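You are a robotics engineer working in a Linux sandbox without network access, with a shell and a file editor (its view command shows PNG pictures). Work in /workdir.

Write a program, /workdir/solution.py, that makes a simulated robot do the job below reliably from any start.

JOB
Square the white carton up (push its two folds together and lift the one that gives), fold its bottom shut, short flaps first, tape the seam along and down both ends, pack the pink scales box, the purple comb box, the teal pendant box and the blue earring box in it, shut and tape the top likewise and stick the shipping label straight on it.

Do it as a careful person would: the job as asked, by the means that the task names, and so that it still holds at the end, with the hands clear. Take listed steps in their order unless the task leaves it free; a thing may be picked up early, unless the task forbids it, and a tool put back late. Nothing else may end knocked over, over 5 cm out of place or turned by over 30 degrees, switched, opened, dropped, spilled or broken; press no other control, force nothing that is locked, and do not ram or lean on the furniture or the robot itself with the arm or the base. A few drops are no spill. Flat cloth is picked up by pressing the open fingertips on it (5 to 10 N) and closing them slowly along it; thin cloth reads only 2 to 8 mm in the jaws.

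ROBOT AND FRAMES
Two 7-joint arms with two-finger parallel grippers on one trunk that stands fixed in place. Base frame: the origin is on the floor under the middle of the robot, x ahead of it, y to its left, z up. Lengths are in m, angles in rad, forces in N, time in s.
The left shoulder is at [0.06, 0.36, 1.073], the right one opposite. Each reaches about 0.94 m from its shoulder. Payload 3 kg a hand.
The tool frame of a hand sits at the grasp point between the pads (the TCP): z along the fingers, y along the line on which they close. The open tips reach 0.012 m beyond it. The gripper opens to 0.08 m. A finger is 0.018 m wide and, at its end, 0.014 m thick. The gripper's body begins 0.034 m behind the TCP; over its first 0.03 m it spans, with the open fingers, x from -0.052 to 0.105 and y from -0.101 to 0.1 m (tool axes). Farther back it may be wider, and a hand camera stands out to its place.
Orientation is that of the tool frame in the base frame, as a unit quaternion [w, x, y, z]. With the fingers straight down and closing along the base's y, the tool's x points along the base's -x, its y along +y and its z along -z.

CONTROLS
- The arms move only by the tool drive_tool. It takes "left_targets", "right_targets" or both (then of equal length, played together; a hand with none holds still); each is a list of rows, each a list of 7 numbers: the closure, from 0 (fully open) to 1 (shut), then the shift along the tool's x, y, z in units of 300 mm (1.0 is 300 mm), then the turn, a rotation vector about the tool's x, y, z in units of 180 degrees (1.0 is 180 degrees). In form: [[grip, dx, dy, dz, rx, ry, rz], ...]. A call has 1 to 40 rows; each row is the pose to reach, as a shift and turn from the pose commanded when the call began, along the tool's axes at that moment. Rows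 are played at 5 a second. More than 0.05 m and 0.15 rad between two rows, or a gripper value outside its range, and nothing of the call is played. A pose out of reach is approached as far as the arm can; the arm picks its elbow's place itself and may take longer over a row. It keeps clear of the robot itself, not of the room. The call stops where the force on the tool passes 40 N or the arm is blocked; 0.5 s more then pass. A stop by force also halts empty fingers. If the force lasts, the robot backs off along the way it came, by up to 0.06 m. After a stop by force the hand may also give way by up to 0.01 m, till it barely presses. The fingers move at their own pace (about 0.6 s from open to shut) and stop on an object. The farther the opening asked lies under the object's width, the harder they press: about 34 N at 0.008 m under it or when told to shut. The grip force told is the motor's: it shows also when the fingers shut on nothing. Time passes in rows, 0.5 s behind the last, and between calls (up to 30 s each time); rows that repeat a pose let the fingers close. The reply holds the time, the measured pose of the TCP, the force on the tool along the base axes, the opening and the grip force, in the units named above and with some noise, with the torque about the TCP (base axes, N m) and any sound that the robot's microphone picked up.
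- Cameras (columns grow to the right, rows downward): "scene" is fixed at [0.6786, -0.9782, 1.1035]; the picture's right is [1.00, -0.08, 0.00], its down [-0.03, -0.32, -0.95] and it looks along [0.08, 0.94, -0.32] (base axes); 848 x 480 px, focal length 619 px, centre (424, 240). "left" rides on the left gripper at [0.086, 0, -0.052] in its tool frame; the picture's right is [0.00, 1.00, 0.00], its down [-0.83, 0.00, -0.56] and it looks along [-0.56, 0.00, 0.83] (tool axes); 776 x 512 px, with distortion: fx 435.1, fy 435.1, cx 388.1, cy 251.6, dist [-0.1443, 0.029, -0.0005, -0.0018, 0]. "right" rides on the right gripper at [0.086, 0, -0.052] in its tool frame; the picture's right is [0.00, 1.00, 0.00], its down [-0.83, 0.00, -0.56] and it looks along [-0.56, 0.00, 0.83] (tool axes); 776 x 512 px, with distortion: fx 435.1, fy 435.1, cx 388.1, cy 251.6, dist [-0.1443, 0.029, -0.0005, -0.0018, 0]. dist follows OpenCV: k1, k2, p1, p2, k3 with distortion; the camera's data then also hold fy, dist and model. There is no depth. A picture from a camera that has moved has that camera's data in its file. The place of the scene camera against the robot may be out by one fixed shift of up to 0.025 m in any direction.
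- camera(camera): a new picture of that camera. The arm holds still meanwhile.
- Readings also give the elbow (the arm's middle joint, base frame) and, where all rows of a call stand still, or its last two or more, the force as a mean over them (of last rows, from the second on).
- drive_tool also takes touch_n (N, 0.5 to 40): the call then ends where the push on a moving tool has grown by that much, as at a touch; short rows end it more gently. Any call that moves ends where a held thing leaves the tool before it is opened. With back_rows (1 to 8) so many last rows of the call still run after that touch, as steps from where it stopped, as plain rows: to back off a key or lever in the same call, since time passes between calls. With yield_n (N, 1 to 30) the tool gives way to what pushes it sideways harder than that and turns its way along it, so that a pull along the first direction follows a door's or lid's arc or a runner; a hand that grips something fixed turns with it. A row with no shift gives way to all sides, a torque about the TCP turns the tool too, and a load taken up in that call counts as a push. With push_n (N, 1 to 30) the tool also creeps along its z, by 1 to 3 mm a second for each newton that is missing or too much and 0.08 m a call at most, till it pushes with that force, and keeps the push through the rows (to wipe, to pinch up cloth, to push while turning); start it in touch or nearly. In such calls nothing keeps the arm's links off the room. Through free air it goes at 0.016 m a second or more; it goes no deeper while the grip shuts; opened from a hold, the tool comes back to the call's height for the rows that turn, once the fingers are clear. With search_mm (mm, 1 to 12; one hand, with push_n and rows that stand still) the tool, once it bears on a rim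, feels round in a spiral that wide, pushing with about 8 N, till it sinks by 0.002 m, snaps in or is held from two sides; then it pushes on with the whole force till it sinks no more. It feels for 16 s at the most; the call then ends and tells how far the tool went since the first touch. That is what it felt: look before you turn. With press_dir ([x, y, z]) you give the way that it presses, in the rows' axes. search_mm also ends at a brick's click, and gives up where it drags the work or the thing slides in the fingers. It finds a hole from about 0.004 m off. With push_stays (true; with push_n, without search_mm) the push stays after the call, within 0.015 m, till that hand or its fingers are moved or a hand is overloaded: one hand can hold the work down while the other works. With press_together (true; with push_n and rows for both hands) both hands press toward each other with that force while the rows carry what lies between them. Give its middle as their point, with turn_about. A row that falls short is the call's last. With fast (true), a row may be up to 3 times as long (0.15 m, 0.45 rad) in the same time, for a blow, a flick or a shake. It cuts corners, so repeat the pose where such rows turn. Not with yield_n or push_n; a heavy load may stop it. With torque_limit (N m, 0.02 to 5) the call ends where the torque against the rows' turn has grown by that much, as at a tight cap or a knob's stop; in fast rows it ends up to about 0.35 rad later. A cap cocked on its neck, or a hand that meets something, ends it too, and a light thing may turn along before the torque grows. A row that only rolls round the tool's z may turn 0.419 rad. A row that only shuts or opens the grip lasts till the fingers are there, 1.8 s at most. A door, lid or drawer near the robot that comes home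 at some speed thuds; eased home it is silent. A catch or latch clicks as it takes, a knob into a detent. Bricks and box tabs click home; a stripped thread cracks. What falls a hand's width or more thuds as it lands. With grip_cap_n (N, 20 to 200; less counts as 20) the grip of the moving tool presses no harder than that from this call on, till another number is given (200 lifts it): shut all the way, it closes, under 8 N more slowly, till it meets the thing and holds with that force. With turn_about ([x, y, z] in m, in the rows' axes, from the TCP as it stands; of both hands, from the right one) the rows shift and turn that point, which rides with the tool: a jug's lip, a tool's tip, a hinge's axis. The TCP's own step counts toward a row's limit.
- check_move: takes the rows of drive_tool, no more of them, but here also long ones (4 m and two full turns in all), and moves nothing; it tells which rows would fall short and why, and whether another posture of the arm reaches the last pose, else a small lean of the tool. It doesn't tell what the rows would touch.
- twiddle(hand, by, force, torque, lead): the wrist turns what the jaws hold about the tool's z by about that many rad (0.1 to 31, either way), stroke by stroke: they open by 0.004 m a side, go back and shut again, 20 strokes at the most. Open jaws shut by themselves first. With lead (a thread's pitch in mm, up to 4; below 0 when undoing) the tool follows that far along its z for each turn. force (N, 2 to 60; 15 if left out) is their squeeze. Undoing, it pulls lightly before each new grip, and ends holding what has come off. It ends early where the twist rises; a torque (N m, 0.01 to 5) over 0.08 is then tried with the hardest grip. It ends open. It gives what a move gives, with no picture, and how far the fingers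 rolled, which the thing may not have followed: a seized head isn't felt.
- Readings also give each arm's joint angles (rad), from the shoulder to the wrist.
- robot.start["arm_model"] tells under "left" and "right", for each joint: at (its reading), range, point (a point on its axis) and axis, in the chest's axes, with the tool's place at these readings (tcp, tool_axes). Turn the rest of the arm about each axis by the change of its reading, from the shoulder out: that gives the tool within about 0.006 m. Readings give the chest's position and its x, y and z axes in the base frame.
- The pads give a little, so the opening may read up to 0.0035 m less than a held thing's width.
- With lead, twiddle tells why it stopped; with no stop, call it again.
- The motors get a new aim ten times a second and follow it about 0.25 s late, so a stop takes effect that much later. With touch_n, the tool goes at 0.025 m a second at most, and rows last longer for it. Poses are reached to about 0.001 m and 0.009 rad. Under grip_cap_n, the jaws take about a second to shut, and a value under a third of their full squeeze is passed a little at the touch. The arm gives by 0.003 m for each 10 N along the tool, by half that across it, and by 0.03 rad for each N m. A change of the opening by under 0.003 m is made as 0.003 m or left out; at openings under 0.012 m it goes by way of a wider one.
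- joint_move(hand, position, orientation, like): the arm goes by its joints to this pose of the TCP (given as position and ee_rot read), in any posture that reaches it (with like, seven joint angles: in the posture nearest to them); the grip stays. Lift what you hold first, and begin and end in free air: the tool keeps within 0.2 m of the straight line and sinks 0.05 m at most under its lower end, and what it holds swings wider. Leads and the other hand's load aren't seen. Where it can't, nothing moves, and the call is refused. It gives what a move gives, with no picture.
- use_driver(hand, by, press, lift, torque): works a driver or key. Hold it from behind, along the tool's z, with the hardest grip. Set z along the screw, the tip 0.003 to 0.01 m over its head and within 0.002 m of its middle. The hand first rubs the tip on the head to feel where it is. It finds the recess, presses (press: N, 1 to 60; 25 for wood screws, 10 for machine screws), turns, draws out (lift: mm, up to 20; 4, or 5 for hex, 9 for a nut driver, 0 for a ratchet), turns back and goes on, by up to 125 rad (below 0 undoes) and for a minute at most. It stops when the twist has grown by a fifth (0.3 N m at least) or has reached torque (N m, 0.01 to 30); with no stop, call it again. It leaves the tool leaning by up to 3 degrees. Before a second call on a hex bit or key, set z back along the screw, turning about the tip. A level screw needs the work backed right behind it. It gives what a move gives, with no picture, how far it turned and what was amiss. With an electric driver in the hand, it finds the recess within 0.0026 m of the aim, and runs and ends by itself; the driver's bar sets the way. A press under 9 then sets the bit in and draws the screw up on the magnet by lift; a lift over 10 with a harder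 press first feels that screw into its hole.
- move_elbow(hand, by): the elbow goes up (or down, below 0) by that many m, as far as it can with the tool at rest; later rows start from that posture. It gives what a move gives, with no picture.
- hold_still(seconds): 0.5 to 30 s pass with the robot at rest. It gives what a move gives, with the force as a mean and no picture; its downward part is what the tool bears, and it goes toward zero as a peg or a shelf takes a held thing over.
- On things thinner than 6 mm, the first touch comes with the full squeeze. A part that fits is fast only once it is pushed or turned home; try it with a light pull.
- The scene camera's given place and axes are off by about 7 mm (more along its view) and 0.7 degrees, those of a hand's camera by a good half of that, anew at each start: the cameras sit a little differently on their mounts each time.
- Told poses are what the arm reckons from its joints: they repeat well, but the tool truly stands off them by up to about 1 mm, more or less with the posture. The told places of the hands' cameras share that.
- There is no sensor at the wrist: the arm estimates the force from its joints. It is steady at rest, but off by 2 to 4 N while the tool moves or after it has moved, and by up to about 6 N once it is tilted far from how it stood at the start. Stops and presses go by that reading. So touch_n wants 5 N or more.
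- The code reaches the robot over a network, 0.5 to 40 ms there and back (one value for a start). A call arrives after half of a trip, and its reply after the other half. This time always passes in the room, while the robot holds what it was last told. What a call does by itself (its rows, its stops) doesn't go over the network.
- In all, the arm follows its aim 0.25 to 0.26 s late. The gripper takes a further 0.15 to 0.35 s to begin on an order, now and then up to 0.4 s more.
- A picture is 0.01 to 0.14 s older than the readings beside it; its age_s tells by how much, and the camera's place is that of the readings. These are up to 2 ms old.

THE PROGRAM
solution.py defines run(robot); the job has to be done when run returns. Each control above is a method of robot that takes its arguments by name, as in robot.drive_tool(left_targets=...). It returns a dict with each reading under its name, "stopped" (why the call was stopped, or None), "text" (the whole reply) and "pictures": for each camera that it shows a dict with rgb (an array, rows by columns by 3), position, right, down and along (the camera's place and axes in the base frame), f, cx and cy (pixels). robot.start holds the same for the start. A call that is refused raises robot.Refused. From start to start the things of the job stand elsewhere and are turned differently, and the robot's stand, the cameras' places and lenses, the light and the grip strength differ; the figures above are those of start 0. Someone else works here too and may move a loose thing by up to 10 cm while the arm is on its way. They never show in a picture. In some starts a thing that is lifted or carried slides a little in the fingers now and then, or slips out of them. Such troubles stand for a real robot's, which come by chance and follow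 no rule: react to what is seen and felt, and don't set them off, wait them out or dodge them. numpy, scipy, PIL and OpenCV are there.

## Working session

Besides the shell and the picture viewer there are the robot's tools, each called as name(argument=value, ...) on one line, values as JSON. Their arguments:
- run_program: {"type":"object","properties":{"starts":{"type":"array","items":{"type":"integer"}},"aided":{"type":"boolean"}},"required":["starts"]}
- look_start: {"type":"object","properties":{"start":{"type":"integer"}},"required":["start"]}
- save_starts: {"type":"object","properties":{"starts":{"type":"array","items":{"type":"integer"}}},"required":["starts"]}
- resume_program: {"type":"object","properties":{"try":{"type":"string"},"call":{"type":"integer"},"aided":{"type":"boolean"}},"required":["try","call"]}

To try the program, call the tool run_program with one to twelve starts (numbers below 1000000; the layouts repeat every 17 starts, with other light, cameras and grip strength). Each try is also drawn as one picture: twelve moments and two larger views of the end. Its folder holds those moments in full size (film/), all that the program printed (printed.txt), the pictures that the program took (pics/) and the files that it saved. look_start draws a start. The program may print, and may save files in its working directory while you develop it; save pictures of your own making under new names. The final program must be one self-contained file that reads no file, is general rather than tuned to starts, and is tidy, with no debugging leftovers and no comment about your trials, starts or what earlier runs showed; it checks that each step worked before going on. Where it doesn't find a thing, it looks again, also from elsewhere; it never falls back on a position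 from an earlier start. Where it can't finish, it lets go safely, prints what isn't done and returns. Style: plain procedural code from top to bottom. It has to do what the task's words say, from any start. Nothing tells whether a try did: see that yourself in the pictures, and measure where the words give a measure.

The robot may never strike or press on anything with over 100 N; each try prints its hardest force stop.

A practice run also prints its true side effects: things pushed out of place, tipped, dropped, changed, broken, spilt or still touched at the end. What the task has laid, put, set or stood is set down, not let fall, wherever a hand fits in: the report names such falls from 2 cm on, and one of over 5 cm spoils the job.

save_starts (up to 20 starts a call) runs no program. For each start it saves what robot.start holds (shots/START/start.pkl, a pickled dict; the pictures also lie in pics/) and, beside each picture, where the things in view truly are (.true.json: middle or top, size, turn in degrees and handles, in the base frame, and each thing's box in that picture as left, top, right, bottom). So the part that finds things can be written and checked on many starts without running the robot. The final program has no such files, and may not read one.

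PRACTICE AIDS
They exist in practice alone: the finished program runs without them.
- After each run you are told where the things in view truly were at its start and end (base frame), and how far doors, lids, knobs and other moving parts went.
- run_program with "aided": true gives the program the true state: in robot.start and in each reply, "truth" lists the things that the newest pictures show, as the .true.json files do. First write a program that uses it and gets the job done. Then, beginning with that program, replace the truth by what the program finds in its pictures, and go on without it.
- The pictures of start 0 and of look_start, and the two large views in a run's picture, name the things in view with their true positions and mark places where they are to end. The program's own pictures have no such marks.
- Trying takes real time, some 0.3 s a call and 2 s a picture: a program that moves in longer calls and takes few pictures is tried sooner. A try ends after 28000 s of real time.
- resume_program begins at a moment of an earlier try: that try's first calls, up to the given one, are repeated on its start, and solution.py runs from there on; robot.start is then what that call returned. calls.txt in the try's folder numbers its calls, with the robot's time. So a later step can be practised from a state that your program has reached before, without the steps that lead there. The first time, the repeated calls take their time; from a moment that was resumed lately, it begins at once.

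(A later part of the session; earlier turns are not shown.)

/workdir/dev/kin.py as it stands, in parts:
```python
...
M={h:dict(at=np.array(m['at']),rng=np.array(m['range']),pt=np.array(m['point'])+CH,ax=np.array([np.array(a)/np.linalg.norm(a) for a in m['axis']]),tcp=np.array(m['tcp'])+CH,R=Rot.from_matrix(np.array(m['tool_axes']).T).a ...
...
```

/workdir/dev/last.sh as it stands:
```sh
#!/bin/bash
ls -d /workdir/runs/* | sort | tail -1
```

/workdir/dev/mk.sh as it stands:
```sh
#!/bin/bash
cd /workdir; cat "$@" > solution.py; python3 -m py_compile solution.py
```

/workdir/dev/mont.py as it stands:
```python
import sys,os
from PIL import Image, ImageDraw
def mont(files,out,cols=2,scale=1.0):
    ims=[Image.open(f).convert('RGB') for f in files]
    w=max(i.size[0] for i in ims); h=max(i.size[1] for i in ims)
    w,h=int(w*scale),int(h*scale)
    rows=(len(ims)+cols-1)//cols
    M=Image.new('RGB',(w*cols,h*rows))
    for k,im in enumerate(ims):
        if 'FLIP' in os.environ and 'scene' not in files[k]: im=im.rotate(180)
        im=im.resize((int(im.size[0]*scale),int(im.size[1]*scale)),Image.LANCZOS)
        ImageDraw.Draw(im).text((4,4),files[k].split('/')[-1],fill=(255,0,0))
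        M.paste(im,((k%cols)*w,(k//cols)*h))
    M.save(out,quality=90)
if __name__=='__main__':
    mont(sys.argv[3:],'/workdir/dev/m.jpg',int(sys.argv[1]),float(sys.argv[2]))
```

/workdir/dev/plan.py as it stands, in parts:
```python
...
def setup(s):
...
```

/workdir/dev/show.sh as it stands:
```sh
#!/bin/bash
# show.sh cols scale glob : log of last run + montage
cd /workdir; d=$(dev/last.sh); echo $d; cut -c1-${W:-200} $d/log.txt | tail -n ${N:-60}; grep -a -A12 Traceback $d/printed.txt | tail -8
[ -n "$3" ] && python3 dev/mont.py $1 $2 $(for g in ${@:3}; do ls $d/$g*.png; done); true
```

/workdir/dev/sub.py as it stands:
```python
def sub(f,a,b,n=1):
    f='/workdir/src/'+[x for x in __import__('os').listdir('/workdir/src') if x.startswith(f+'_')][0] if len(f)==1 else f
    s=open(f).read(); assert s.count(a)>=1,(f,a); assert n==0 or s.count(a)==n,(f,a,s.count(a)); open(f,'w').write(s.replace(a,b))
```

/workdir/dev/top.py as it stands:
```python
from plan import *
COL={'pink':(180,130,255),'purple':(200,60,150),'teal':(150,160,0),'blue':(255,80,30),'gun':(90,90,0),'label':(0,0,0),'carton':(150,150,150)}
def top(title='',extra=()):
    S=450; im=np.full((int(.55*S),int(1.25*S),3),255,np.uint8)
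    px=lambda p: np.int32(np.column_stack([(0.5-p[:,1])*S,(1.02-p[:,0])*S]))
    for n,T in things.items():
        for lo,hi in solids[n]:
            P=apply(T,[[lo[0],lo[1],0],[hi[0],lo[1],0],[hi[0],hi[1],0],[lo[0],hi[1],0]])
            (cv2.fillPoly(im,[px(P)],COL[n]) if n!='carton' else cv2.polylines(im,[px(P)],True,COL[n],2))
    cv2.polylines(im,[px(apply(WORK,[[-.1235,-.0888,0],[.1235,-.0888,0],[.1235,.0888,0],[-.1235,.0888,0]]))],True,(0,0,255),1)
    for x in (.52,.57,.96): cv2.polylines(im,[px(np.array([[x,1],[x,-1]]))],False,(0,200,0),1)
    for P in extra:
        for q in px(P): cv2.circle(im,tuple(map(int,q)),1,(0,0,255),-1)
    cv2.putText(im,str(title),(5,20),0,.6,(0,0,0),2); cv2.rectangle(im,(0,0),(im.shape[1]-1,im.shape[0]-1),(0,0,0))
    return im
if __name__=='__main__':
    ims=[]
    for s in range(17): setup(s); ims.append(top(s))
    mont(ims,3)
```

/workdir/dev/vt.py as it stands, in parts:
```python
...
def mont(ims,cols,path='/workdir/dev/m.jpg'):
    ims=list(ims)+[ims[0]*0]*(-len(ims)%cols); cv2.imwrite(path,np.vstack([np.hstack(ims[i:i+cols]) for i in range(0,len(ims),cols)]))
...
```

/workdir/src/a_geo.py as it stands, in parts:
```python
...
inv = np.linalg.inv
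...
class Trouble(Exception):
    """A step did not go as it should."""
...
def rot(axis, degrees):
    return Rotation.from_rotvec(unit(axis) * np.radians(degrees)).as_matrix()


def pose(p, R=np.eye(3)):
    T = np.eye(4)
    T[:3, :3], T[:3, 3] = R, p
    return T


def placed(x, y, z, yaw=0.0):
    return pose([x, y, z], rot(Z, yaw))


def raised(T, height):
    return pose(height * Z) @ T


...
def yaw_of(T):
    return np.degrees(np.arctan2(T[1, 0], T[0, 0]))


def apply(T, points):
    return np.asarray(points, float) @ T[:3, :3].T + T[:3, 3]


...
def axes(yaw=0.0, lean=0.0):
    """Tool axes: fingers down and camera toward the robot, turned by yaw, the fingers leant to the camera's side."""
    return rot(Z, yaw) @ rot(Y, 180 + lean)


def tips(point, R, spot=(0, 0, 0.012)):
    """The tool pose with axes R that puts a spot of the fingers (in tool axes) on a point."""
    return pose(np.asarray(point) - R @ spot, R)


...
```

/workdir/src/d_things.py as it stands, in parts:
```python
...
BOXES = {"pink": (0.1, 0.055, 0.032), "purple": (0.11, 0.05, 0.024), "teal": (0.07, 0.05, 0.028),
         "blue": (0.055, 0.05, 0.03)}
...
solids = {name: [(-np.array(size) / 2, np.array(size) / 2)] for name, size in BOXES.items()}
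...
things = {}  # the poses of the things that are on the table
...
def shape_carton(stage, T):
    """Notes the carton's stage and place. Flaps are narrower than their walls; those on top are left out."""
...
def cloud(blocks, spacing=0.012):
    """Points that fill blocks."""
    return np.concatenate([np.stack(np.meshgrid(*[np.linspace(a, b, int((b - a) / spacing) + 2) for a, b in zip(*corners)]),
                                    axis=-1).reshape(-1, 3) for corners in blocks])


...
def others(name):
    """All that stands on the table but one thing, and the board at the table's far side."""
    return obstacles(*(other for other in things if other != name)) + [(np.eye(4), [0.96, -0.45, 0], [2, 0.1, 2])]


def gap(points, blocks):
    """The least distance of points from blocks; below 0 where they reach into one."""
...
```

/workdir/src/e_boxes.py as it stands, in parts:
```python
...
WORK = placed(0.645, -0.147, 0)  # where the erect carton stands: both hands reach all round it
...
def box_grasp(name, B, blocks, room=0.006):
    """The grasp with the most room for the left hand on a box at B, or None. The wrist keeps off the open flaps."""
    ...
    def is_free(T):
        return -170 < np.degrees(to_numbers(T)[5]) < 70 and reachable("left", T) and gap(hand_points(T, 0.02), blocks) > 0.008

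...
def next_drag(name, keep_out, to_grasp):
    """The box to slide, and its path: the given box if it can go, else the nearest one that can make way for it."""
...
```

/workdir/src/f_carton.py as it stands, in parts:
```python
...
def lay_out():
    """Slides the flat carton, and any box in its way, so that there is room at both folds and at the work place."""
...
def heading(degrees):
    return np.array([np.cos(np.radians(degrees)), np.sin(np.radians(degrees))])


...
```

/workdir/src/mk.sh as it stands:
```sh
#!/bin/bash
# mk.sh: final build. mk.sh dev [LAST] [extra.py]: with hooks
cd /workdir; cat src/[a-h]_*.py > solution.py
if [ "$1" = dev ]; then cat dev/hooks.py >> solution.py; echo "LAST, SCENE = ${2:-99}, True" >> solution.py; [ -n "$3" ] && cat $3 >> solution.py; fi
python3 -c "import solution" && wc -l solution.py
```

View /workdir/dev/m.jpg

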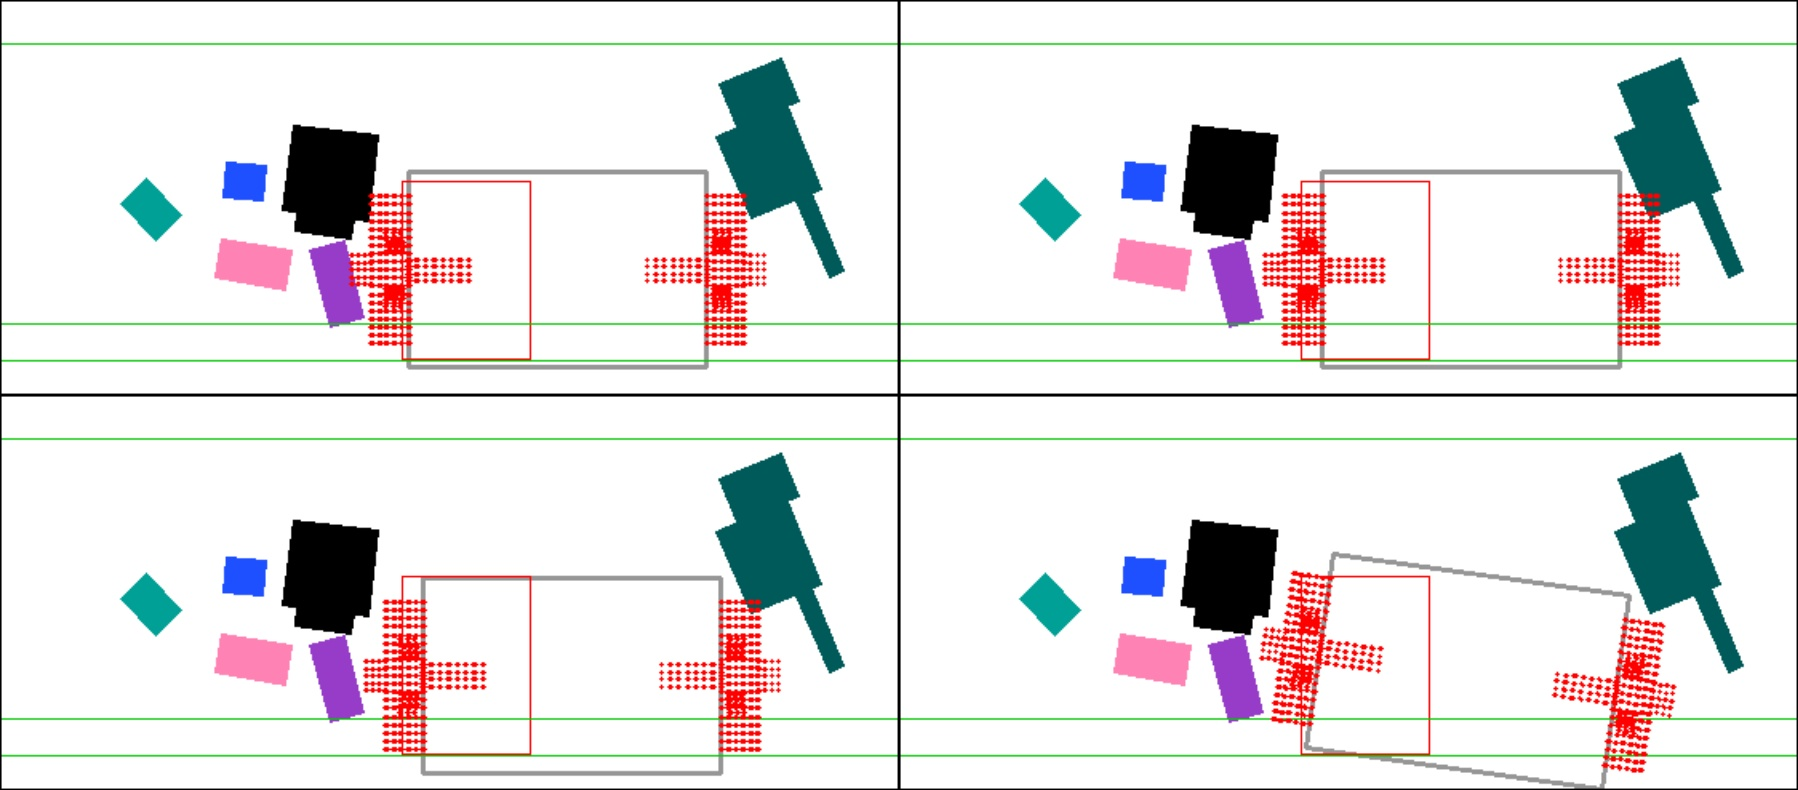

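```bash
cd /workdir && PYTHONPATH=dev python3 - <<'E'
from sub import sub
sub('d','''([-0.035, -0.045, -0.029], [0.09, 0.063, 0.029]),
                 ([0.09, -0.063, -0.029], [0.154, 0.03, 0.029])]''','''([-0.035, -0.045, -0.029], [0.09, 0.03, 0.029]),
                 ([-0.002, 0.03, -0.029], [0.074, 0.063, 0.029]), ([0.09, -0.063, -0.029], [0.154, 0.03, 0.029])]''')
sub('f','''        return min(gap(points, fixed), 0.015) - 0.02 * crowding - 0.01 * abs(F[1, 3] - WORK[1, 3])''','''        return min(gap(points, fixed), 0.015) - 0.02 * crowding - 0.01 * abs(F[1, 3] - WORK[1, 3]) - 0.0005 * abs(yaw_of(F))''')
sub('f','''placed(WORK[0, 3], y, F[2, 3]) for y in np.arange(-0.33, -0.1, 0.005))''','''placed(WORK[0, 3], y, F[2, 3], yaw) for y in np.arange(-0.33, -0.1, 0.005) for yaw in (0, -5, 5))''')
sub('e','''    spots = [tips(apply(B, [end * (length / 2 - 0.022), 0, height / 2]), axes(yaw, lean), (-0.009 * np.sign(lean), 0, 0.012))
             for end in (0, -1, 1) for lean in (0, -20, 20) for yaw in (0, -30, 30, -60, 60, -90, -120)]
    spots = [T for T in spots if is_free(T) and is_free(raised(T, 0.05))]
''','''    spots = [(tilt, tips(apply(B, [end * (length / 2 - 0.022), 0, height / 2]), axes(yaw, lean) @ rot(X, tilt),
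                         (-0.009 * np.sign(lean), 0.024 * np.sign(tilt), 0.012)))
             for end, lean, tilt in ((0, 0, 0), (0, -20, 0), (0, 20, 0), (-1, 0, 0), (1, 0, 0), (0, 0, -15), (0, 0, 15))
             for yaw in (0, -30, 30, -60, 60, -90, -120)]
    spots = [(tilt, T) for tilt, T in spots if is_free(T) and is_free(raised(T, 0.05))]
''')
sub('e','''            for spot in spots:
                path = [T @ inv(B) @ spot for T in slides]
                if all(map(is_free, path[::-1])):
''','''            for tilt, spot in spots:  # a tilted hand bears with one finger, which cannot turn the box
                path = [T @ inv(B) @ spot for T in slides]
                if not (tilt and turn) and all(map(is_free, path[::-1])):
''')
E
cd dev; cat > t.py <<'E'
from top import *
rng=np.random.default_rng(int(sys.argv[1])); import plan; bad=[]; n_=0; tm=[]
def quiet(name,path):
    things[name]=path[-1]@inv(path[0])@things[name]
vt.drag_box=quiet
for s in range(17):
    setup(s)
    try: lay_out()
    except Done: pass
    shape_carton('open',WORK); base=dict(things)
    for trial in range(6):
        things.clear(); things.update(base); who=list(BOXES)[trial%4]
        try:
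            for n in BOXES:
                if n==who and trial:
                    for k in range(50):
                        d=rng.uniform(.03,.1)*heading(rng.uniform(0,360)); T=pose([*d,0])@things[n]@placed(0,0,0,rng.uniform(-20,20))
                        if T[0,3]>.59 and gap(apply(T,cloud(solids[n])),others(n))>.005: things[n]=T; break
                for i in range(8):
                    if box_grasp(n,things[n],others(n)) is not None: break
                    t0=time.time(); quiet(*next_drag(n,[],True)); tm.append(time.time()-t0)
                else: raise Trouble('loop '+n)
                del things[n]
        except Trouble as e: print(s,trial,e,things[n][:2,3]); bad.append(top('%d %s'%(s,n)))
        n_+=1
print(len(bad),'of',n_,'drags',len(tm),'max time',max(tm))
if bad: mont(bad,3,'/workdir/dev/m%s.jpg'%sys.argv[1])
E
(timeout 550 python3 t.py 1 &  timeout 550 python3 plan.py 8 0 2; wait)
```

```text
layout 8 carton [ 0.711 -0.269] label [0.75 0.04] -7 gun [ 0.77 -0.59]
  goal [ 0.645 -0.29 ] worth 0.010
  --
  drag pink [0.65 0.15] -> [0.65 0.19] 0 0.4s
  drag purple [0.62 0.03] -> [0.62 0.11] -0 0.6s
layout 0 carton [ 0.716 -0.302] label [0.9  0.11] 28 gun [ 0.86 -0.55]
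  drag pink [ 0.7  -0.01] -> [0.66 0.09] 60 0.6s
  goal [ 0.645 -0.29 ] worth 0.014
  --
  drag purple [0.78 0.02] -> [0.76 0.04] -60 0.9s
  drag teal [0.61 0.01] -> [0.63 0.05] 0 1.0s
layout 2 carton [ 0.693 -0.281] label [0.82 0.06] 5 gun [ 0.81 -0.52]
  drag purple [0.6 0.1] -> [0.62 0.11] 0 0.4s
  goal [ 0.645 -0.205] worth 0.014
  --
  drag blue [0.69 0.16] -> [0.69 0.18] 0 0.5s
0 1 there is no room to take the purple box [0.8447 0.0008]
7 1 there is no room to take the purple box [ 0.7841 -0.0128]
13 0 there is no room to take the purple box [0.746 0.038]
13 2 there is no room to take the purple box [0.746 0.038]
13 3 there is no room to take the purple box [0.746 0.038]
13 4 there is no room to take the purple box [0.746 0.038]
14 2 there is no room to take the teal box [0.8807 0.2222]
7 of 102 drags 117 max time 2.2020323276519775
```

```bash
cd /workdir && PYTHONPATH=dev python3 - <<'E'
from sub import sub
sub('e','''             for end, lean, tilt in ((0, 0, 0), (0, -20, 0), (0, 20, 0), (-1, 0, 0), (1, 0, 0), (0, 0, -15), (0, 0, 15))
             for yaw in (0, -30, 30, -60, 60, -90, -120)]''','''             for lean, tilt in ((0, 0), (-20, 0), (20, 0), (-40, 0), (0, -15), (0, 15), (-30, -15), (-30, 15))
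             for end in (0, -1, 1) for yaw in (0, -30, 30, -60, 60, -90, -120)]''')
E
cd dev; (timeout 550 python3 t.py 1 &  timeout 550 python3 t.py 2; wait)
```

```text
0 1 there is no room to take the purple box [0.8447 0.0008]
1 of 102 drags 117 max time 0.8849599361419678
0 of 102 drags 131 max time 0.7897441387176514
```

```bash
cd /workdir; src/mk.sh dev
```

```text
1177 solution.py
```

resume_program(try="051_start9", call=169, aided=true)

```text
start 9: the program ran to its end; ended at 436 s after 26 calls; force stops 0; side effects: parcel scales broken; picture: runs/052_start9/film.png
truly, at the start (base frame, m): white carton middle [0.725, -0.065, 0.742], turned -90.0 degrees; pink scales box middle [0.586, 0.123, 0.756], turned 176.0 degrees; white carton inside top [0.68, -0.065, 0.828], turned -90.0 degrees; purple comb box middle [0.718, 0.169, 0.752], turned 80.0 degrees; teal pendant box middle [0.59, 0.364, 0.754], turned -85.0 degrees; blue earring box middle [0.723, 0.354, 0.755], turned 147.0 degrees; shipping label middle [0.83, 0.17, 0.815], turned -90.0 degrees; white carton back bottom flap middle [0.631, -0.235, 0.752], turned to 0.0 degrees (shut 90.0, open 0.0); white carton right bottom flap middle [0.635, -0.27, 0.745], turned to -0.0 degrees (shut 90.0, open 0.0); white carton front bottom flap middle [0.631, -0.065, 0.742], turned to 0.0 degrees (shut 90.0, open 0.0); white carton left bottom flap middle [0.635, -0.03, 0.749], turned to 0.0 degrees (shut 90.0, open 0.0); white carton back wall middle [0.725, -0.235, 0.752], turned to 178.0 degrees (shut 90.0, open 0.0); white carton right wall middle [0.725, -0.271, 0.745], turned to 2.0 degrees (shut 90.0, open 0.0); white carton left wall middle [0.725, -0.03, 0.749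], turned to 2.0 degrees (shut 90.0, open 0.0); white carton back top flap middle [0.819, -0.235, 0.752], turned to 0.0 degrees (shut 90.0, open 0.0); white carton right top flap middle [0.815, -0.27, 0.745], turned to -0.0 degrees (shut 90.0, open 0.0)
truly, at the end (base frame, m): white carton middle [0.644, -0.061, 0.792], turned 0.0 degrees; pink scales box middle [0.633, -0.145, 0.76], turned 90.0 degrees; white carton inside top [0.644, -0.148, 0.748], turned 0.0 degrees; teal pendant box middle [0.59, 0.364, 0.754], turned -85.0 degrees; blue earring box middle [0.723, 0.354, 0.755], turned 147.0 degrees; white carton back top flap middle [0.644, -0.233, 0.888], turned to 0.4 degrees (shut 90.0, open 0.0); white carton front top flap middle [0.644, -0.06, 0.886], turned to 0.9 degrees (shut 90.0, open 0.0); white carton left top flap middle [0.523, -0.147, 0.883], turned to 0.9 degrees (shut 90.0, open 0.0); white carton right top flap middle [0.765, -0.147, 0.883], turned to 0.1 degrees (shut 90.0, open 0.0); white carton back wall middle [0.644, -0.234, 0.794], turned to 90.2 degrees (shut 90.0, open 0.0); white carton left wall middle [0.522, -0.147, 0.793], turned to 89.8 degrees (shut 90.0, open 0.0); white carton right wall middle [0.766, -0.148, 0.793], turned to 89.8 degrees (shut 90.0, open 0.0); white carton back bottom flap middle [0.644, -0.191, 0.742], turned to 89.5 degrees (shut 90.0, open 0.0); white carton left bottom flap middle [0.565, -0.148, 0.746], turned to 89.7 degrees (shut 90.0, open 0.0); white carton front bottom flap middle [0.644, -0.104, 0.742], turned to 89.6 degrees (shut 90.0, open 0.0); white carton right bottom flap middle [0.722, -0.148, 0.746], turned to 89.7 degrees (shut 90.0, open 0.0)
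truly, parts that move: white carton back bottom flap turns from 90 (shut) to 0 (open) degrees: 0 at the start, 0 to 89.7 on the way, 89.5 at the end; white carton right bottom flap turns from 90 (shut) to 0 (open) degrees: -0 at the start, -0 to 155.6 on the way, 89.7 at the end; white carton front bottom flap turns from 90 (shut) to 0 (open) degrees: 0 at the start, 0 to 89.7 on the way, 89.6 at the end; white carton left bottom flap turns from 90 (shut) to 0 (open) degrees: 0 at the start, 0 to 157.4 on the way, 89.7 at the end; white carton back wall turns from 90 (shut) to 0 (open) degrees: 178 at the start, 45 to 178 on the way, 90.2 at the end; white carton right wall turns from 90 (shut) to 0 (open) degrees: 2 at the start, 2 to 135 on the way, 89.8 at the end; white carton left wall turns from 90 (shut) to 0 (open) degrees: 2 at the start, 2 to 135 on the way, 89.8 at the end; white carton back top flap turns from 90 (shut) to 0 (open) degrees: 0 at the start, -0.2 to 0.7 on the way, 0.4 at the end
TROUBLE pack the boxes the arm stopped: a pose is out of reach
```

```bash
cd /workdir; N=60 W=220 dev/show.sh 3 0.6 'v0'
```

```text
/workdir/runs/052_start9
#### STEP 5 pack the boxes at call 169 t387 real 0
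     = C[.644 -.061 .792] y0.0 t90 Bb=90 fb=90 lb=90; pink[.606 .182 .756] y176.0 t0; purple[.718 .169 .752] y80.0 t0; teal[.59 .364 .754] y-85.0 t0; blue[.723 .354 .755] y147.0 t0; gun[.735 -.478 .769] y3.0 t0; label[.8
   pic v001_scene_step5
171 t389 locate_carton/travel:181 l[646, 133, 930] F[-2, 3, -1] w70 r[645, -427, 930] F[0, -2, 0] w70
     = C[.644 -.061 .792] y0.0 t90 Bb=90 fb=90
   pic v002_left_locate_carton
     = C[.644 -.061 .792] y0.0 t90 Bb=90 fb=90 lw=90
   pic v003_right_locate_carton
   see carton True 0.70 [ 0.6427 -0.146 ] 0.2  0.6s
174 t396 park/travel:181 r[580, -480, 1080] F[0, 0, 0] w70
175 t402 locate/travel:181 l[588, 182, 980] F[0, 2, 0] w70
     = C[.644 -.061 .792] y0.0 t90 fb=90 lw=90
   pic v004_left_locate
   see pink True 0.99 [0.6076 0.1818] -4.4 err [2 0 0] -0 0.2s
   see blue True 0.72 [0.7279 0.3561] -122.9 err [5 2 0] 0 0.2s
   see teal True 1.00 [0.5914 0.3639] -85.7 err [1 0 0] -1 0.2s
   see purple True 1.00 [0.7203 0.168 ] -100.6 err [ 2 -1  0] -1 0.2s
177 t404 pick_box/grip:168 l[588, 182, 980] F[0, 2, 0] w70
178 t406 hover/travel:181 l[636, 179, 808] F[1, 0, -1] w70
     = C[.644 -.061 .792] y0.0 t90 Bb=90 fb=90 lw=90
179 t407 travel/settle:176 l[636, 180, 809] F[1, 0, 1] w70
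     = C[.644 -.061 .792] y0.0 t90 Bb=90 lw=90
   pic v005_left_hover
   see pink True 0.82 [0.6068 0.1828] -4.2 err [1 1 0] -0 0.2s
181 t409 pack_boxes/pick_box:620 l[636, 180, 810] F[1, 2, 0] w70 r[581, -480, 1080] F[-1, 0, 1] w70 left hand out of reach, approached as far as the arm can: row 1
182 t410 pack_boxes/pick_box:621 l[635, 181, 800] F[1, 0, 1] w70
183 t412 pack_boxes/pick_box:622 l[635, 181, 764] F[1, 0, 0] w70
184 t414 pick_box/grip:168 l[635, 180, 765] F[-1, 0, 0] w48 heard: crack
     = pink[.605 .182 .756] y175.0 t0
185 t419 stow_box/travel:181 l[635, -173, 966] F[0, 1, -2] w48
     = pink[.634 -.144 .957] y90.0 t6
186 t420 travel/settle:176 l[635, -172, 965] F[1, 1, 0] w48 left hand out of reach, approached as far as the arm can: row 1 (row 1: joint 3 at its end (1 is at the shoulder); short by 0.003 m and 0.0 
     = pink[.633 -.143 .956] y90.0 t6
187 t428 pack_boxes/stow_box:639 l[637, -174, 784] F[0, 0, 0] w48
     = pink[.635 -.145 .775] y90.0 t6
188 t430 pack_boxes/stow_box:646 l[636, -173, 771] F[2, 1, 1] w48 TOUCH
     = C[.644 -.061 .793] y0.0 t90 Bb=90 lw=90; pink[.635 -.144 .762] y90.0 t6
189 t432 stow_box/grip:168 l[635, -174, 771] F[0, 0, 1] w60
     = C[.644 -.061 .792] y0.0 t90 Bb=90 lw=90; pink[.633 -.145 .76] y90.0 t0
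190 t434 pack_boxes/stow_box:648 l[636, -173, 955] F[1, 2, 1] w60 left hand out of reach, approached as far as the arm can: row 10 (row 10: joint 3 at its end (1 is at the shoulder); short by 0.01 m and 0.0
     = C[.644 -.061 .792] y0.0 t90 Bb=90 fb=90 lb=90 lw=90
   pic v006_left_stow_box
   see pink True 0.58 [ 0.6301 -0.1443] 89.6 err [-3  1  0] -0 0.2s
192 t436 locate/travel:181 l[635, -171, 971] F[2, 1, 0] w60 left hand out of reach, approached as far as the arm can: row 1 (row 1: the arm is stretched; short by 0.009 m and 0.0 rad)
TROUBLE the arm stopped: a pose is out of reach [('pack_boxes', 660), ('pick_box', 607), ('locate', 408), ('travel', 181), ('move', 158), ('drive', 144)]
t_contact_force: [-0.5, -1.0, 2.1]
right_wrist_torque: [0.15, -0.23, -0.11]
right_grip_width: 0.07
right_grip_force: 0.0
right_joint angles: [-0.717, -0.052, 0.483, 2.1, 0.031, 1.089, -0.248]
right_elbow: [0.1281, -0.3679, 1.3918]
left joints allow a turn about the tool's z of: [2.618, -2.967]
chest position: [-0.0001, 0.0001, 1.0728]
chest axes: [[1.0, 0.0, 0.0], [0.0, 1.0, 0.0], [0.0, 0.0, 1.0]]
   pic v007_scene_trouble
   pic v008_left_trouble
     = C[.644 -.061 .792] y0.0 t90 Bb=90 fb=90 lb=90 lw=90 rb=90
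   pic v009_right_trouble
```

View /workdir/dev/m.jpg

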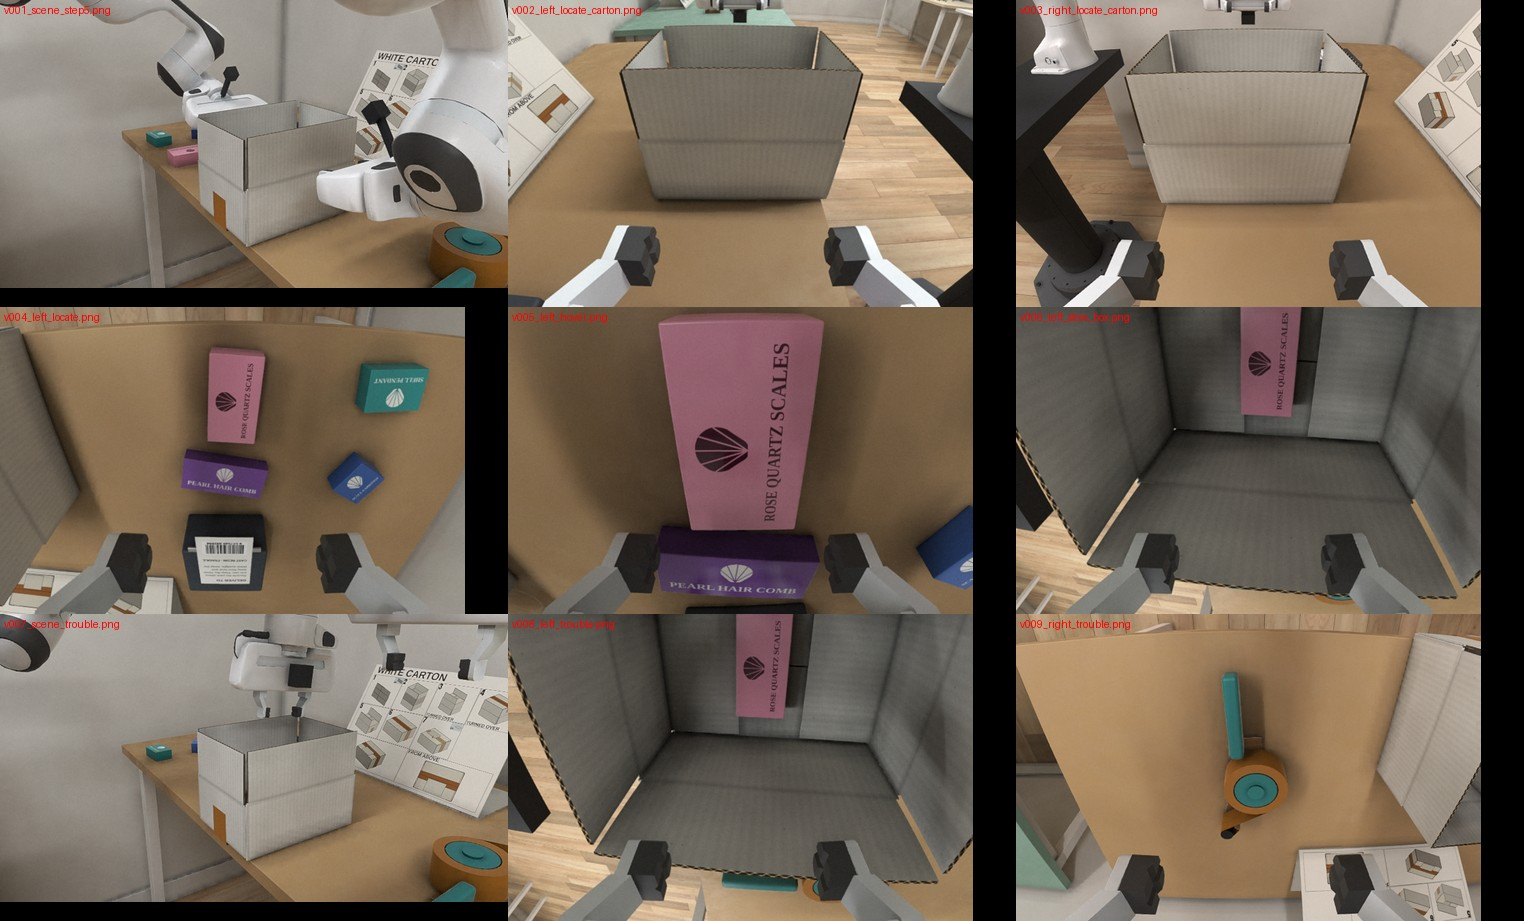

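```bash
cd /workdir; sed -n '/STEP 5/,$p' runs/051_start9/log.txt | cut -c1-200 | grep -v "pic v" | head -70; cat dev/kin.py | head -60
```

```text
#### STEP 5 pack the boxes at call 169 t387 real 395
     = C[.644 -.061 .792] y0.0 t90 Bb=90 fb=90 lw=90
171 t388 true_up/locate_carton:432 l[646, 133, 929] F[-2, 4, -1] w70 r[645, -427, 930] F[0, -2, 1] w70
172 t389 locate_carton/settle:176 l[645, 133, 930] F[-4, 3, -1] w70
   see carton True 0.63 [ 0.6428 -0.1458] 0.3  0.6s
175 t397 park/travel:182 r[580, -480, 1080] F[0, 0, 0] w70
176 t403 locate/travel:182 l[587, 182, 980] F[1, 0, 1] w70
     = C[.644 -.061 .792] y0.0 t90 fb=90 lw=90
   see pink True 0.99 [0.6079 0.1817] -4.5 err [2 0 0] -0 0.2s
   see purple True 1.00 [0.7204 0.1679] -100.6 err [ 2 -1  0] -1 0.2s
   see teal True 1.00 [0.5918 0.3639] -86.0 err [2 0 0] -1 0.2s
   see blue True 0.73 [0.7244 0.3549] -32.4 err [1 1 0] 1 0.2s
178 t404 pick_box/grip:168 l[587, 182, 980] F[1, 0, 1] w70
179 t407 hover/travel:182 l[636, 179, 801] F[0, 0, 0] w70
     = C[.644 -.061 .792] y0.0 t90 Bb=90 fb=90 lw=90
     = C[.644 -.061 .792] y0.0 t90 Bb=90 lw=90
   see pink True 0.81 [0.6067 0.1832] -4.5 err [1 1 0] -0 0.2s
181 t408 pack_boxes/pick_box:604 l[634, 181, 792] F[1, 0, 0] w70
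182 t410 pack_boxes/pick_box:605 l[634, 181, 757] F[0, 0, 0] w70
183 t412 pick_box/grip:168 l[634, 181, 757] F[0, 0, 0] w54
184 t417 stow_box/travel:182 l[643, -117, 966] F[0, 0, -1] w54
     = pink[.643 -.146 .965] y-89.0 t0
185 t425 pack_boxes/stow_box:620 l[643, -118, 783] F[0, 0, 0] w54
     = pink[.643 -.147 .782] y-89.0 t0
186 t428 pack_boxes/stow_box:622 l[644, -122, 766] F[-1, 2, -2] w54 the left forearm leant on something, up to 25 N
     = C[.643 -.062 .796] y-1.0 t90 Bb=90 lt=4 lw=90; pink[.644 -.151 .766] y-89.0 t1
187 t429 stow_box/grip:168 l[644, -123, 767] F[-1, 2, 1] w66 the left forearm leant on something, up to 27 N
     = C[.643 -.062 .796] y-1.0 t90 Bb=90 lt=3 lw=90; pink[.644 -.152 .762] y-89.0 t1
188 t432 pack_boxes/stow_box:624 l[643, -117, 966] F[0, 0, 0] w66 the left forearm leant on something, up to 26 N
     = C[.644 -.062 .794] y0.0 t90 Bb=90 lw=90; pink[.645 -.152 .76] y-89.0 t0
     = C[.644 -.062 .794] y0.0 t90 fb=90 lb=90 lw=90
   see pink True 0.97 [ 0.6451 -0.1501] 90.8 err [0 2 0] -0 0.2s
190 t436 locate/travel:182 l[701, 168, 980] F[2, 1, -1] w66
     = C[.644 -.062 .794] y0.0 t90 fb=90
     = C[.644 -.062 .794] y0.0 t90 fb=90 lw=90
   see purple True 0.94 [0.7199 0.1689] -101.1 err [2 0 0] -1 0.2s
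   see teal False 0.39 [0.5918 0.3639] -86.0 err [2 0 0] -1 0.2s
   see blue True 0.99 [0.7255 0.355 ] -33.2 err [3 1 0] -0 0.2s
192 t439 drag_box/grip:168 l[701, 168, 980] F[2, 1, -1] w21
193 t441 hover/travel:182 l[720, 169, 816] F[0, 1, 0] w21
     = C[.644 -.062 .794] y0.0 t90 Bb=90 fb=90 lw=90
     = C[.644 -.062 .794] y0.0 t90 Bb=90 lw=90
   see purple True 0.93 [0.719  0.1697] -100.5 err [1 1 0] -1 0.3s
195 t443 pick_box/drag_box:569 l[718, 170, 786] F[0, 0, 1] w21
196 t445 pick_box/drag_box:570 l[719, 170, 776] F[1, 1, 2] w21 TOUCH
197 t448 pick_box/drag_box:572 l[659, 169, 776] F[2, 2, 7] w21
     = purple[.659 .168 .752] y79.0 t0
198 t449 pick_box/drag_box:574 l[658, 170, 823] F[1, 1, 0] w21
     = purple[.658 .169 .752] y79.0 t0
199 t451 locate/travel:182 l[639, 170, 980] F[0, 1, 0] w21
     = C[.644 -.062 .794] y0.0 t90 fb=90 lw=90
   see purple True 0.95 [0.6599 0.1688] -101.3 err [2 0 0] -0 0.2s
201 t453 pick_box/grip:168 l[639, 170, 980] F[0, 1, 0] w66
202 t458 hover/travel:182 l[654, 141, 801] F[-1, 1, 0] w66
     = C[.644 -.062 .794] y0.0 t90 Bb=90 fb=90 lw=90
   see purple True 0.87 [0.6585 0.1706] -100.8 err [0 2 0] 0 0.3s
204 t459 pack_boxes/pick_box:604 l[653, 142, 791] F[0, 1, 0] w66
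205 t461 pack_boxes/pick_box:605 l[653, 143, 756] F[0, 0, 0] w66
206 t463 pick_box/grip:168 l[653, 143, 756] F[0, 0, 1] w49
207 t466 stow_box/travel:182 l[650, 59, 964] F[1, 1, 1] w39 heard: thud stopped in row 15 (left hand): the held thing left the tool; the commanded pose is now the measured one
     = purple[.643 .072 .752] y164.0 t0
208 t467 pack_boxes/grip:168 l[650, 58, 964] F[1, 1, 1] w70
209 t470 locate/travel:182 l[630, 58, 980] F[0, 0, 0] w70
     = C[.644 -.062 .794] y0.0 t90 Bb=90 lw=90
   see purple True 0.94 [0.6462 0.0723] -15.5 err [3 0 0] 1 0.2s
   see teal False 0.35 [0.5918 0.3639] -86.0 err [2 0 0] -1 0.2s
   see blue True 1.00 [0.7258 0.3551] -31.6 err [3 1 0] 1 0.2s
211 t471 pick_box/grip:168 l[630, 58, 980] F[0, 0, 0] w66
212 t474 hover/travel:182 l[674, 65, 801] F[0, 1, 0] w66
     = C[.644 -.062 .794] y0.0 t90 Bb=90 fb=90 lw=90
import numpy as np, pickle
from scipy.spatial.transform import Rotation as Rot
ST=pickle.load(open('/workdir/shots/0/start.pkl','rb')); AM=ST['arm_model']; CH=np.array([0,0,1.073])
def rod(a,t):
    K=np.array([[0,-a[2],a[1]],[a[2],0,-a[0]],[-a[1],a[0],0]]); return np.eye(3)+np.sin(t)*K+(1-np.cos(t))*K@K
M={h:dict(at=np.array(m['at']),rng=np.array(m['range']),pt=np.array(m['point'])+CH,ax=np.array([np.array(a)/np.linalg.norm(a) for a in m['axis']]),tcp=np.array(m['tcp'])+CH,R=Rot.from_matrix(np.array(m['tool_axes']).T).as_matrix()) for h,m in AM.items()}
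def fk(h,q):
    m=M[h]; R=np.eye(3); t=np.zeros(3); P=[];A=[]
    for i in range(7):
        P.append(R@m['pt'][i]+t); A.append(R@m['ax'][i])
        Ri=rod(m['ax'][i],q[i]-m['at'][i]); t=t+R@(m['pt'][i]-Ri@m['pt'][i]); R=R@Ri
    T=np.eye(4); T[:3,:3]=R@m['R']; T[:3,3]=R@m['tcp']+t
    return T,np.array(P),np.array(A)
def ik(h,T,q,it=60,mid=0.0):
    m=M[h]; q=np.array(q,float); lo,hi=m['rng'].T
    for k in range(it):
        F,P,A=fk(h,q)
        e=np.r_[T[:3,3]-F[:3,3],0.3*Rot.from_matrix(T[:3,:3]@F[:3,:3].T).as_rotvec()]
        if np.linalg.norm(e)<2e-4 and k>2: break
        J=np.vstack([np.cross(A,F[:3,3]-P).T,0.3*A.T])
        n=np.linalg.norm(e); e2=e*min(1,0.08/max(n,1e-9))
        w=np.ones(7)
        for _ in range(3):
            Jw=J*w; Ji=Jw.T@np.linalg.inv(Jw@Jw.T+1e-4*np.eye(6)); dq=w*(Ji@e2)
            bad=((q+dq<lo)|(q+dq>hi))&(w>0)
            if not bad.any(): break
            w[bad]=0
        s=(q-(lo+hi)/2)/((hi-lo)/2); g=-mid*s**5
        dq+=g-np.linalg.pinv(J,1e-3)@(J@g)
        q=np.clip(q+dq,lo,hi)
    return q,np.linalg.norm(e)
def between(A,B,s):
    w=Rot.from_matrix(A[:3,:3].T@B[:3,:3]).as_rotvec(); T=np.eye(4)
    T[:3,3]=A[:3,3]+s*(B[:3,3]-A[:3,3]); T[:3,:3]=A[:3,:3]@Rot.from_rotvec(s*w).as_matrix(); return T
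def follow(h,Ts,q=None,verbose=True):
    q=M[h]['at'] if q is None else q; out=[]
    for T in Ts:
        A=fk(h,q)[0]; worst=0
        n=int(max(np.linalg.norm(A[:3,3]-T[:3,3])/0.05,Rot.from_matrix(A[:3,:3].T@T[:3,:3]).magnitude()/0.2))+1
        for i in range(n):
            q,e=ik(h,between(A,T,(i+1)/n),q,25,0.15); worst=max(worst,e)
        lo,hi=M[h]['rng'].T
        if verbose: print(h,np.round(T[:3,3],3),'err %.3f worst %.3f'%(e,worst),np.round(q,2),'margin %.2f j%d'%(np.minimum(q-lo,hi-q).min(),np.minimum(q-lo,hi-q).argmin()+1))
        out.append((q,e))
    return out
if __name__=='__main__':
    print(fk('left',[0.298, 0.862, 0.077, 1.127, -0.065, 1.159, 0.374])[0])
    print(fk('right',[0.485, 0.585, -0.239, 1.733, -0.358, 0.215, 0.656])[0])
```

```bash
cd /workdir && sed -n '/^212 /,$p' runs/051_start9/log.txt | cut -c1-230 | grep -v "pic v" | head -50; python3 - <<'E'
import sys; sys.path.insert(0,'dev')
from kin import *
print(M['left']['rng'].round(2).tolist())
E
grep -c . runs/052_start9/calls.txt; tail -5 runs/052_start9/calls.txt | cut -c1-300
```

```text
212 t474 hover/travel:182 l[674, 65, 801] F[0, 1, 0] w66
     = C[.644 -.062 .794] y0.0 t90 Bb=90 fb=90 lw=90
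   see purple True 0.93 [0.6428 0.0735] -15.6 err [0 1 0] 0 0.2s
214 t475 pack_boxes/pick_box:604 l[670, 67, 791] F[0, 1, 1] w66
215 t478 pack_boxes/pick_box:605 l[670, 66, 757] F[1, 1, 0] w66 the left forearm leant on something, up to 5 N
     = C[.644 -.061 .792] y0.0 t90 Bb=90 fb=90 ft=3 lw=90; pink[.645 -.151 .76] y-89.0 t0
216 t479 pick_box/grip:168 l[670, 66, 756] F[1, 0, 2] w49 the left forearm leant on something, up to 6 N
     = C[.644 -.061 .792] y0.0 t90 Bb=90 fb=90 ft=4 lw=90; purple[.643 .073 .752] y165.0 t0
217 t482 stow_box/travel:182 l[665, 31, 966] F[0, 1, 0] w29 heard: thud stopped in row 9 (left hand): the held thing left the tool; the commanded pose is now the measured one
     = C[.644 -.062 .794] y0.0 t90 Bb=90 fb=90 lw=90; pink[.645 -.152 .76] y-89.0 t0; purple[.648 .051 .752] y-165.0 t0
218 t483 pack_boxes/grip:168 l[665, 31, 965] F[0, 2, 0] w70
219 t485 locate/travel:182 l[645, 31, 980] F[-1, 1, 0] w70
     = C[.644 -.062 .794] y0.0 t90 Bb=90 lw=90
   see purple True 0.99 [0.6499 0.052 ] 15.1 err [2 1 0] 0 0.2s
   see teal False 0.00 [0.5918 0.3639] -86.0 err [2 0 0] -1 0.1s
   see blue True 0.83 [0.729  0.3564] 57.1 err [6 2 0] 0 0.2s
221 t486 pick_box/grip:168 l[645, 31, 980] F[1, 1, 0] w66
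222 t489 hover/travel:182 l[677, 60, 800] F[1, 0, 0] w66
     = C[.644 -.062 .794] y0.0 t90 Bb=90 fb=90 lw=90
   see purple True 0.84 [0.6467 0.0526] 15.8 err [-1  2  0] 1 0.2s
224 t490 pack_boxes/pick_box:604 l[674, 60, 791] F[0, 0, -1] w66
225 t492 pack_boxes/pick_box:605 l[674, 61, 757] F[0, 1, 0] w66 the left forearm leant on something, up to 8 N
     = C[.644 -.061 .792] y0.0 t90 Bb=90 fb=90 ft=6 lw=90; pink[.645 -.151 .76] y-89.0 t0
226 t494 pick_box/grip:168 l[674, 61, 756] F[0, 1, 1] w49 the left forearm leant on something, up to 7 N
     = C[.644 -.062 .793] y0.0 t90 Bb=90 fb=90 ft=6 lw=90; pink[.645 -.152 .76] y-89.0 t0; purple[.646 .052 .752] y-164.0 t0
227 t498 stow_box/travel:182 l[642, -118, 964] F[0, 1, -1] w49 the left forearm leant on something, up to 5 N
     = C[.643 -.063 .794] y0.0 t90 Bb=90 fb=90 lw=90; pink[.645 -.153 .76] y-89.0 t0; purple[.642 -.147 .96] y-90.0 t0
228 t503 pack_boxes/stow_box:620 l[643, -117, 881] F[0, 0, 1] w49 TOUCH
     = C[.643 -.063 .792] y0.0 t90 Bb=90 fb=90 lw=90; purple[.643 -.146 .877] y-90.0 t1
TROUBLE the hand does not fit into the carton [('pack_boxes', 637), ('stow_box', 621)]
8, 0.03, 1.093, -0.246]
right_elbow: [0.128, -0.3691, 1.3919]
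left joints allow a turn about the tool's z of: [5.585, -0.175]
chest position: [0.0, 0.0, 1.0728]
chest axes: [[1.0, 0.0, -0.0001], [0.0, 1.0, 0.0001], [0.0001, -0.0001, 1.0]]
stopped in row 20 (left hand): the force on the tool changed by as much as was asked; the commanded pose now lies on the row's line, as far along as the tool got
     = C[.643 -.063 .792] y0.0 t90 Bb=90 fb=90 lb=90 lw=90
     = C[.643 -.063 .792] y0.0 t90 Bb=90 fb=90 lb=90 lw=90 rb=90
[[-2.86, 2.86], [-1.73, 1.73], [-2.86, 2.86], [0.1, 3.04], [-2.86, 2.86], [-0.58, 3.12], [-3.65, 2.08]]
195
191 434.4 s camera
192 435.7 s drive_tool
193 435.7 s camera
194 435.8 s camera
195 435.9 s camera
```

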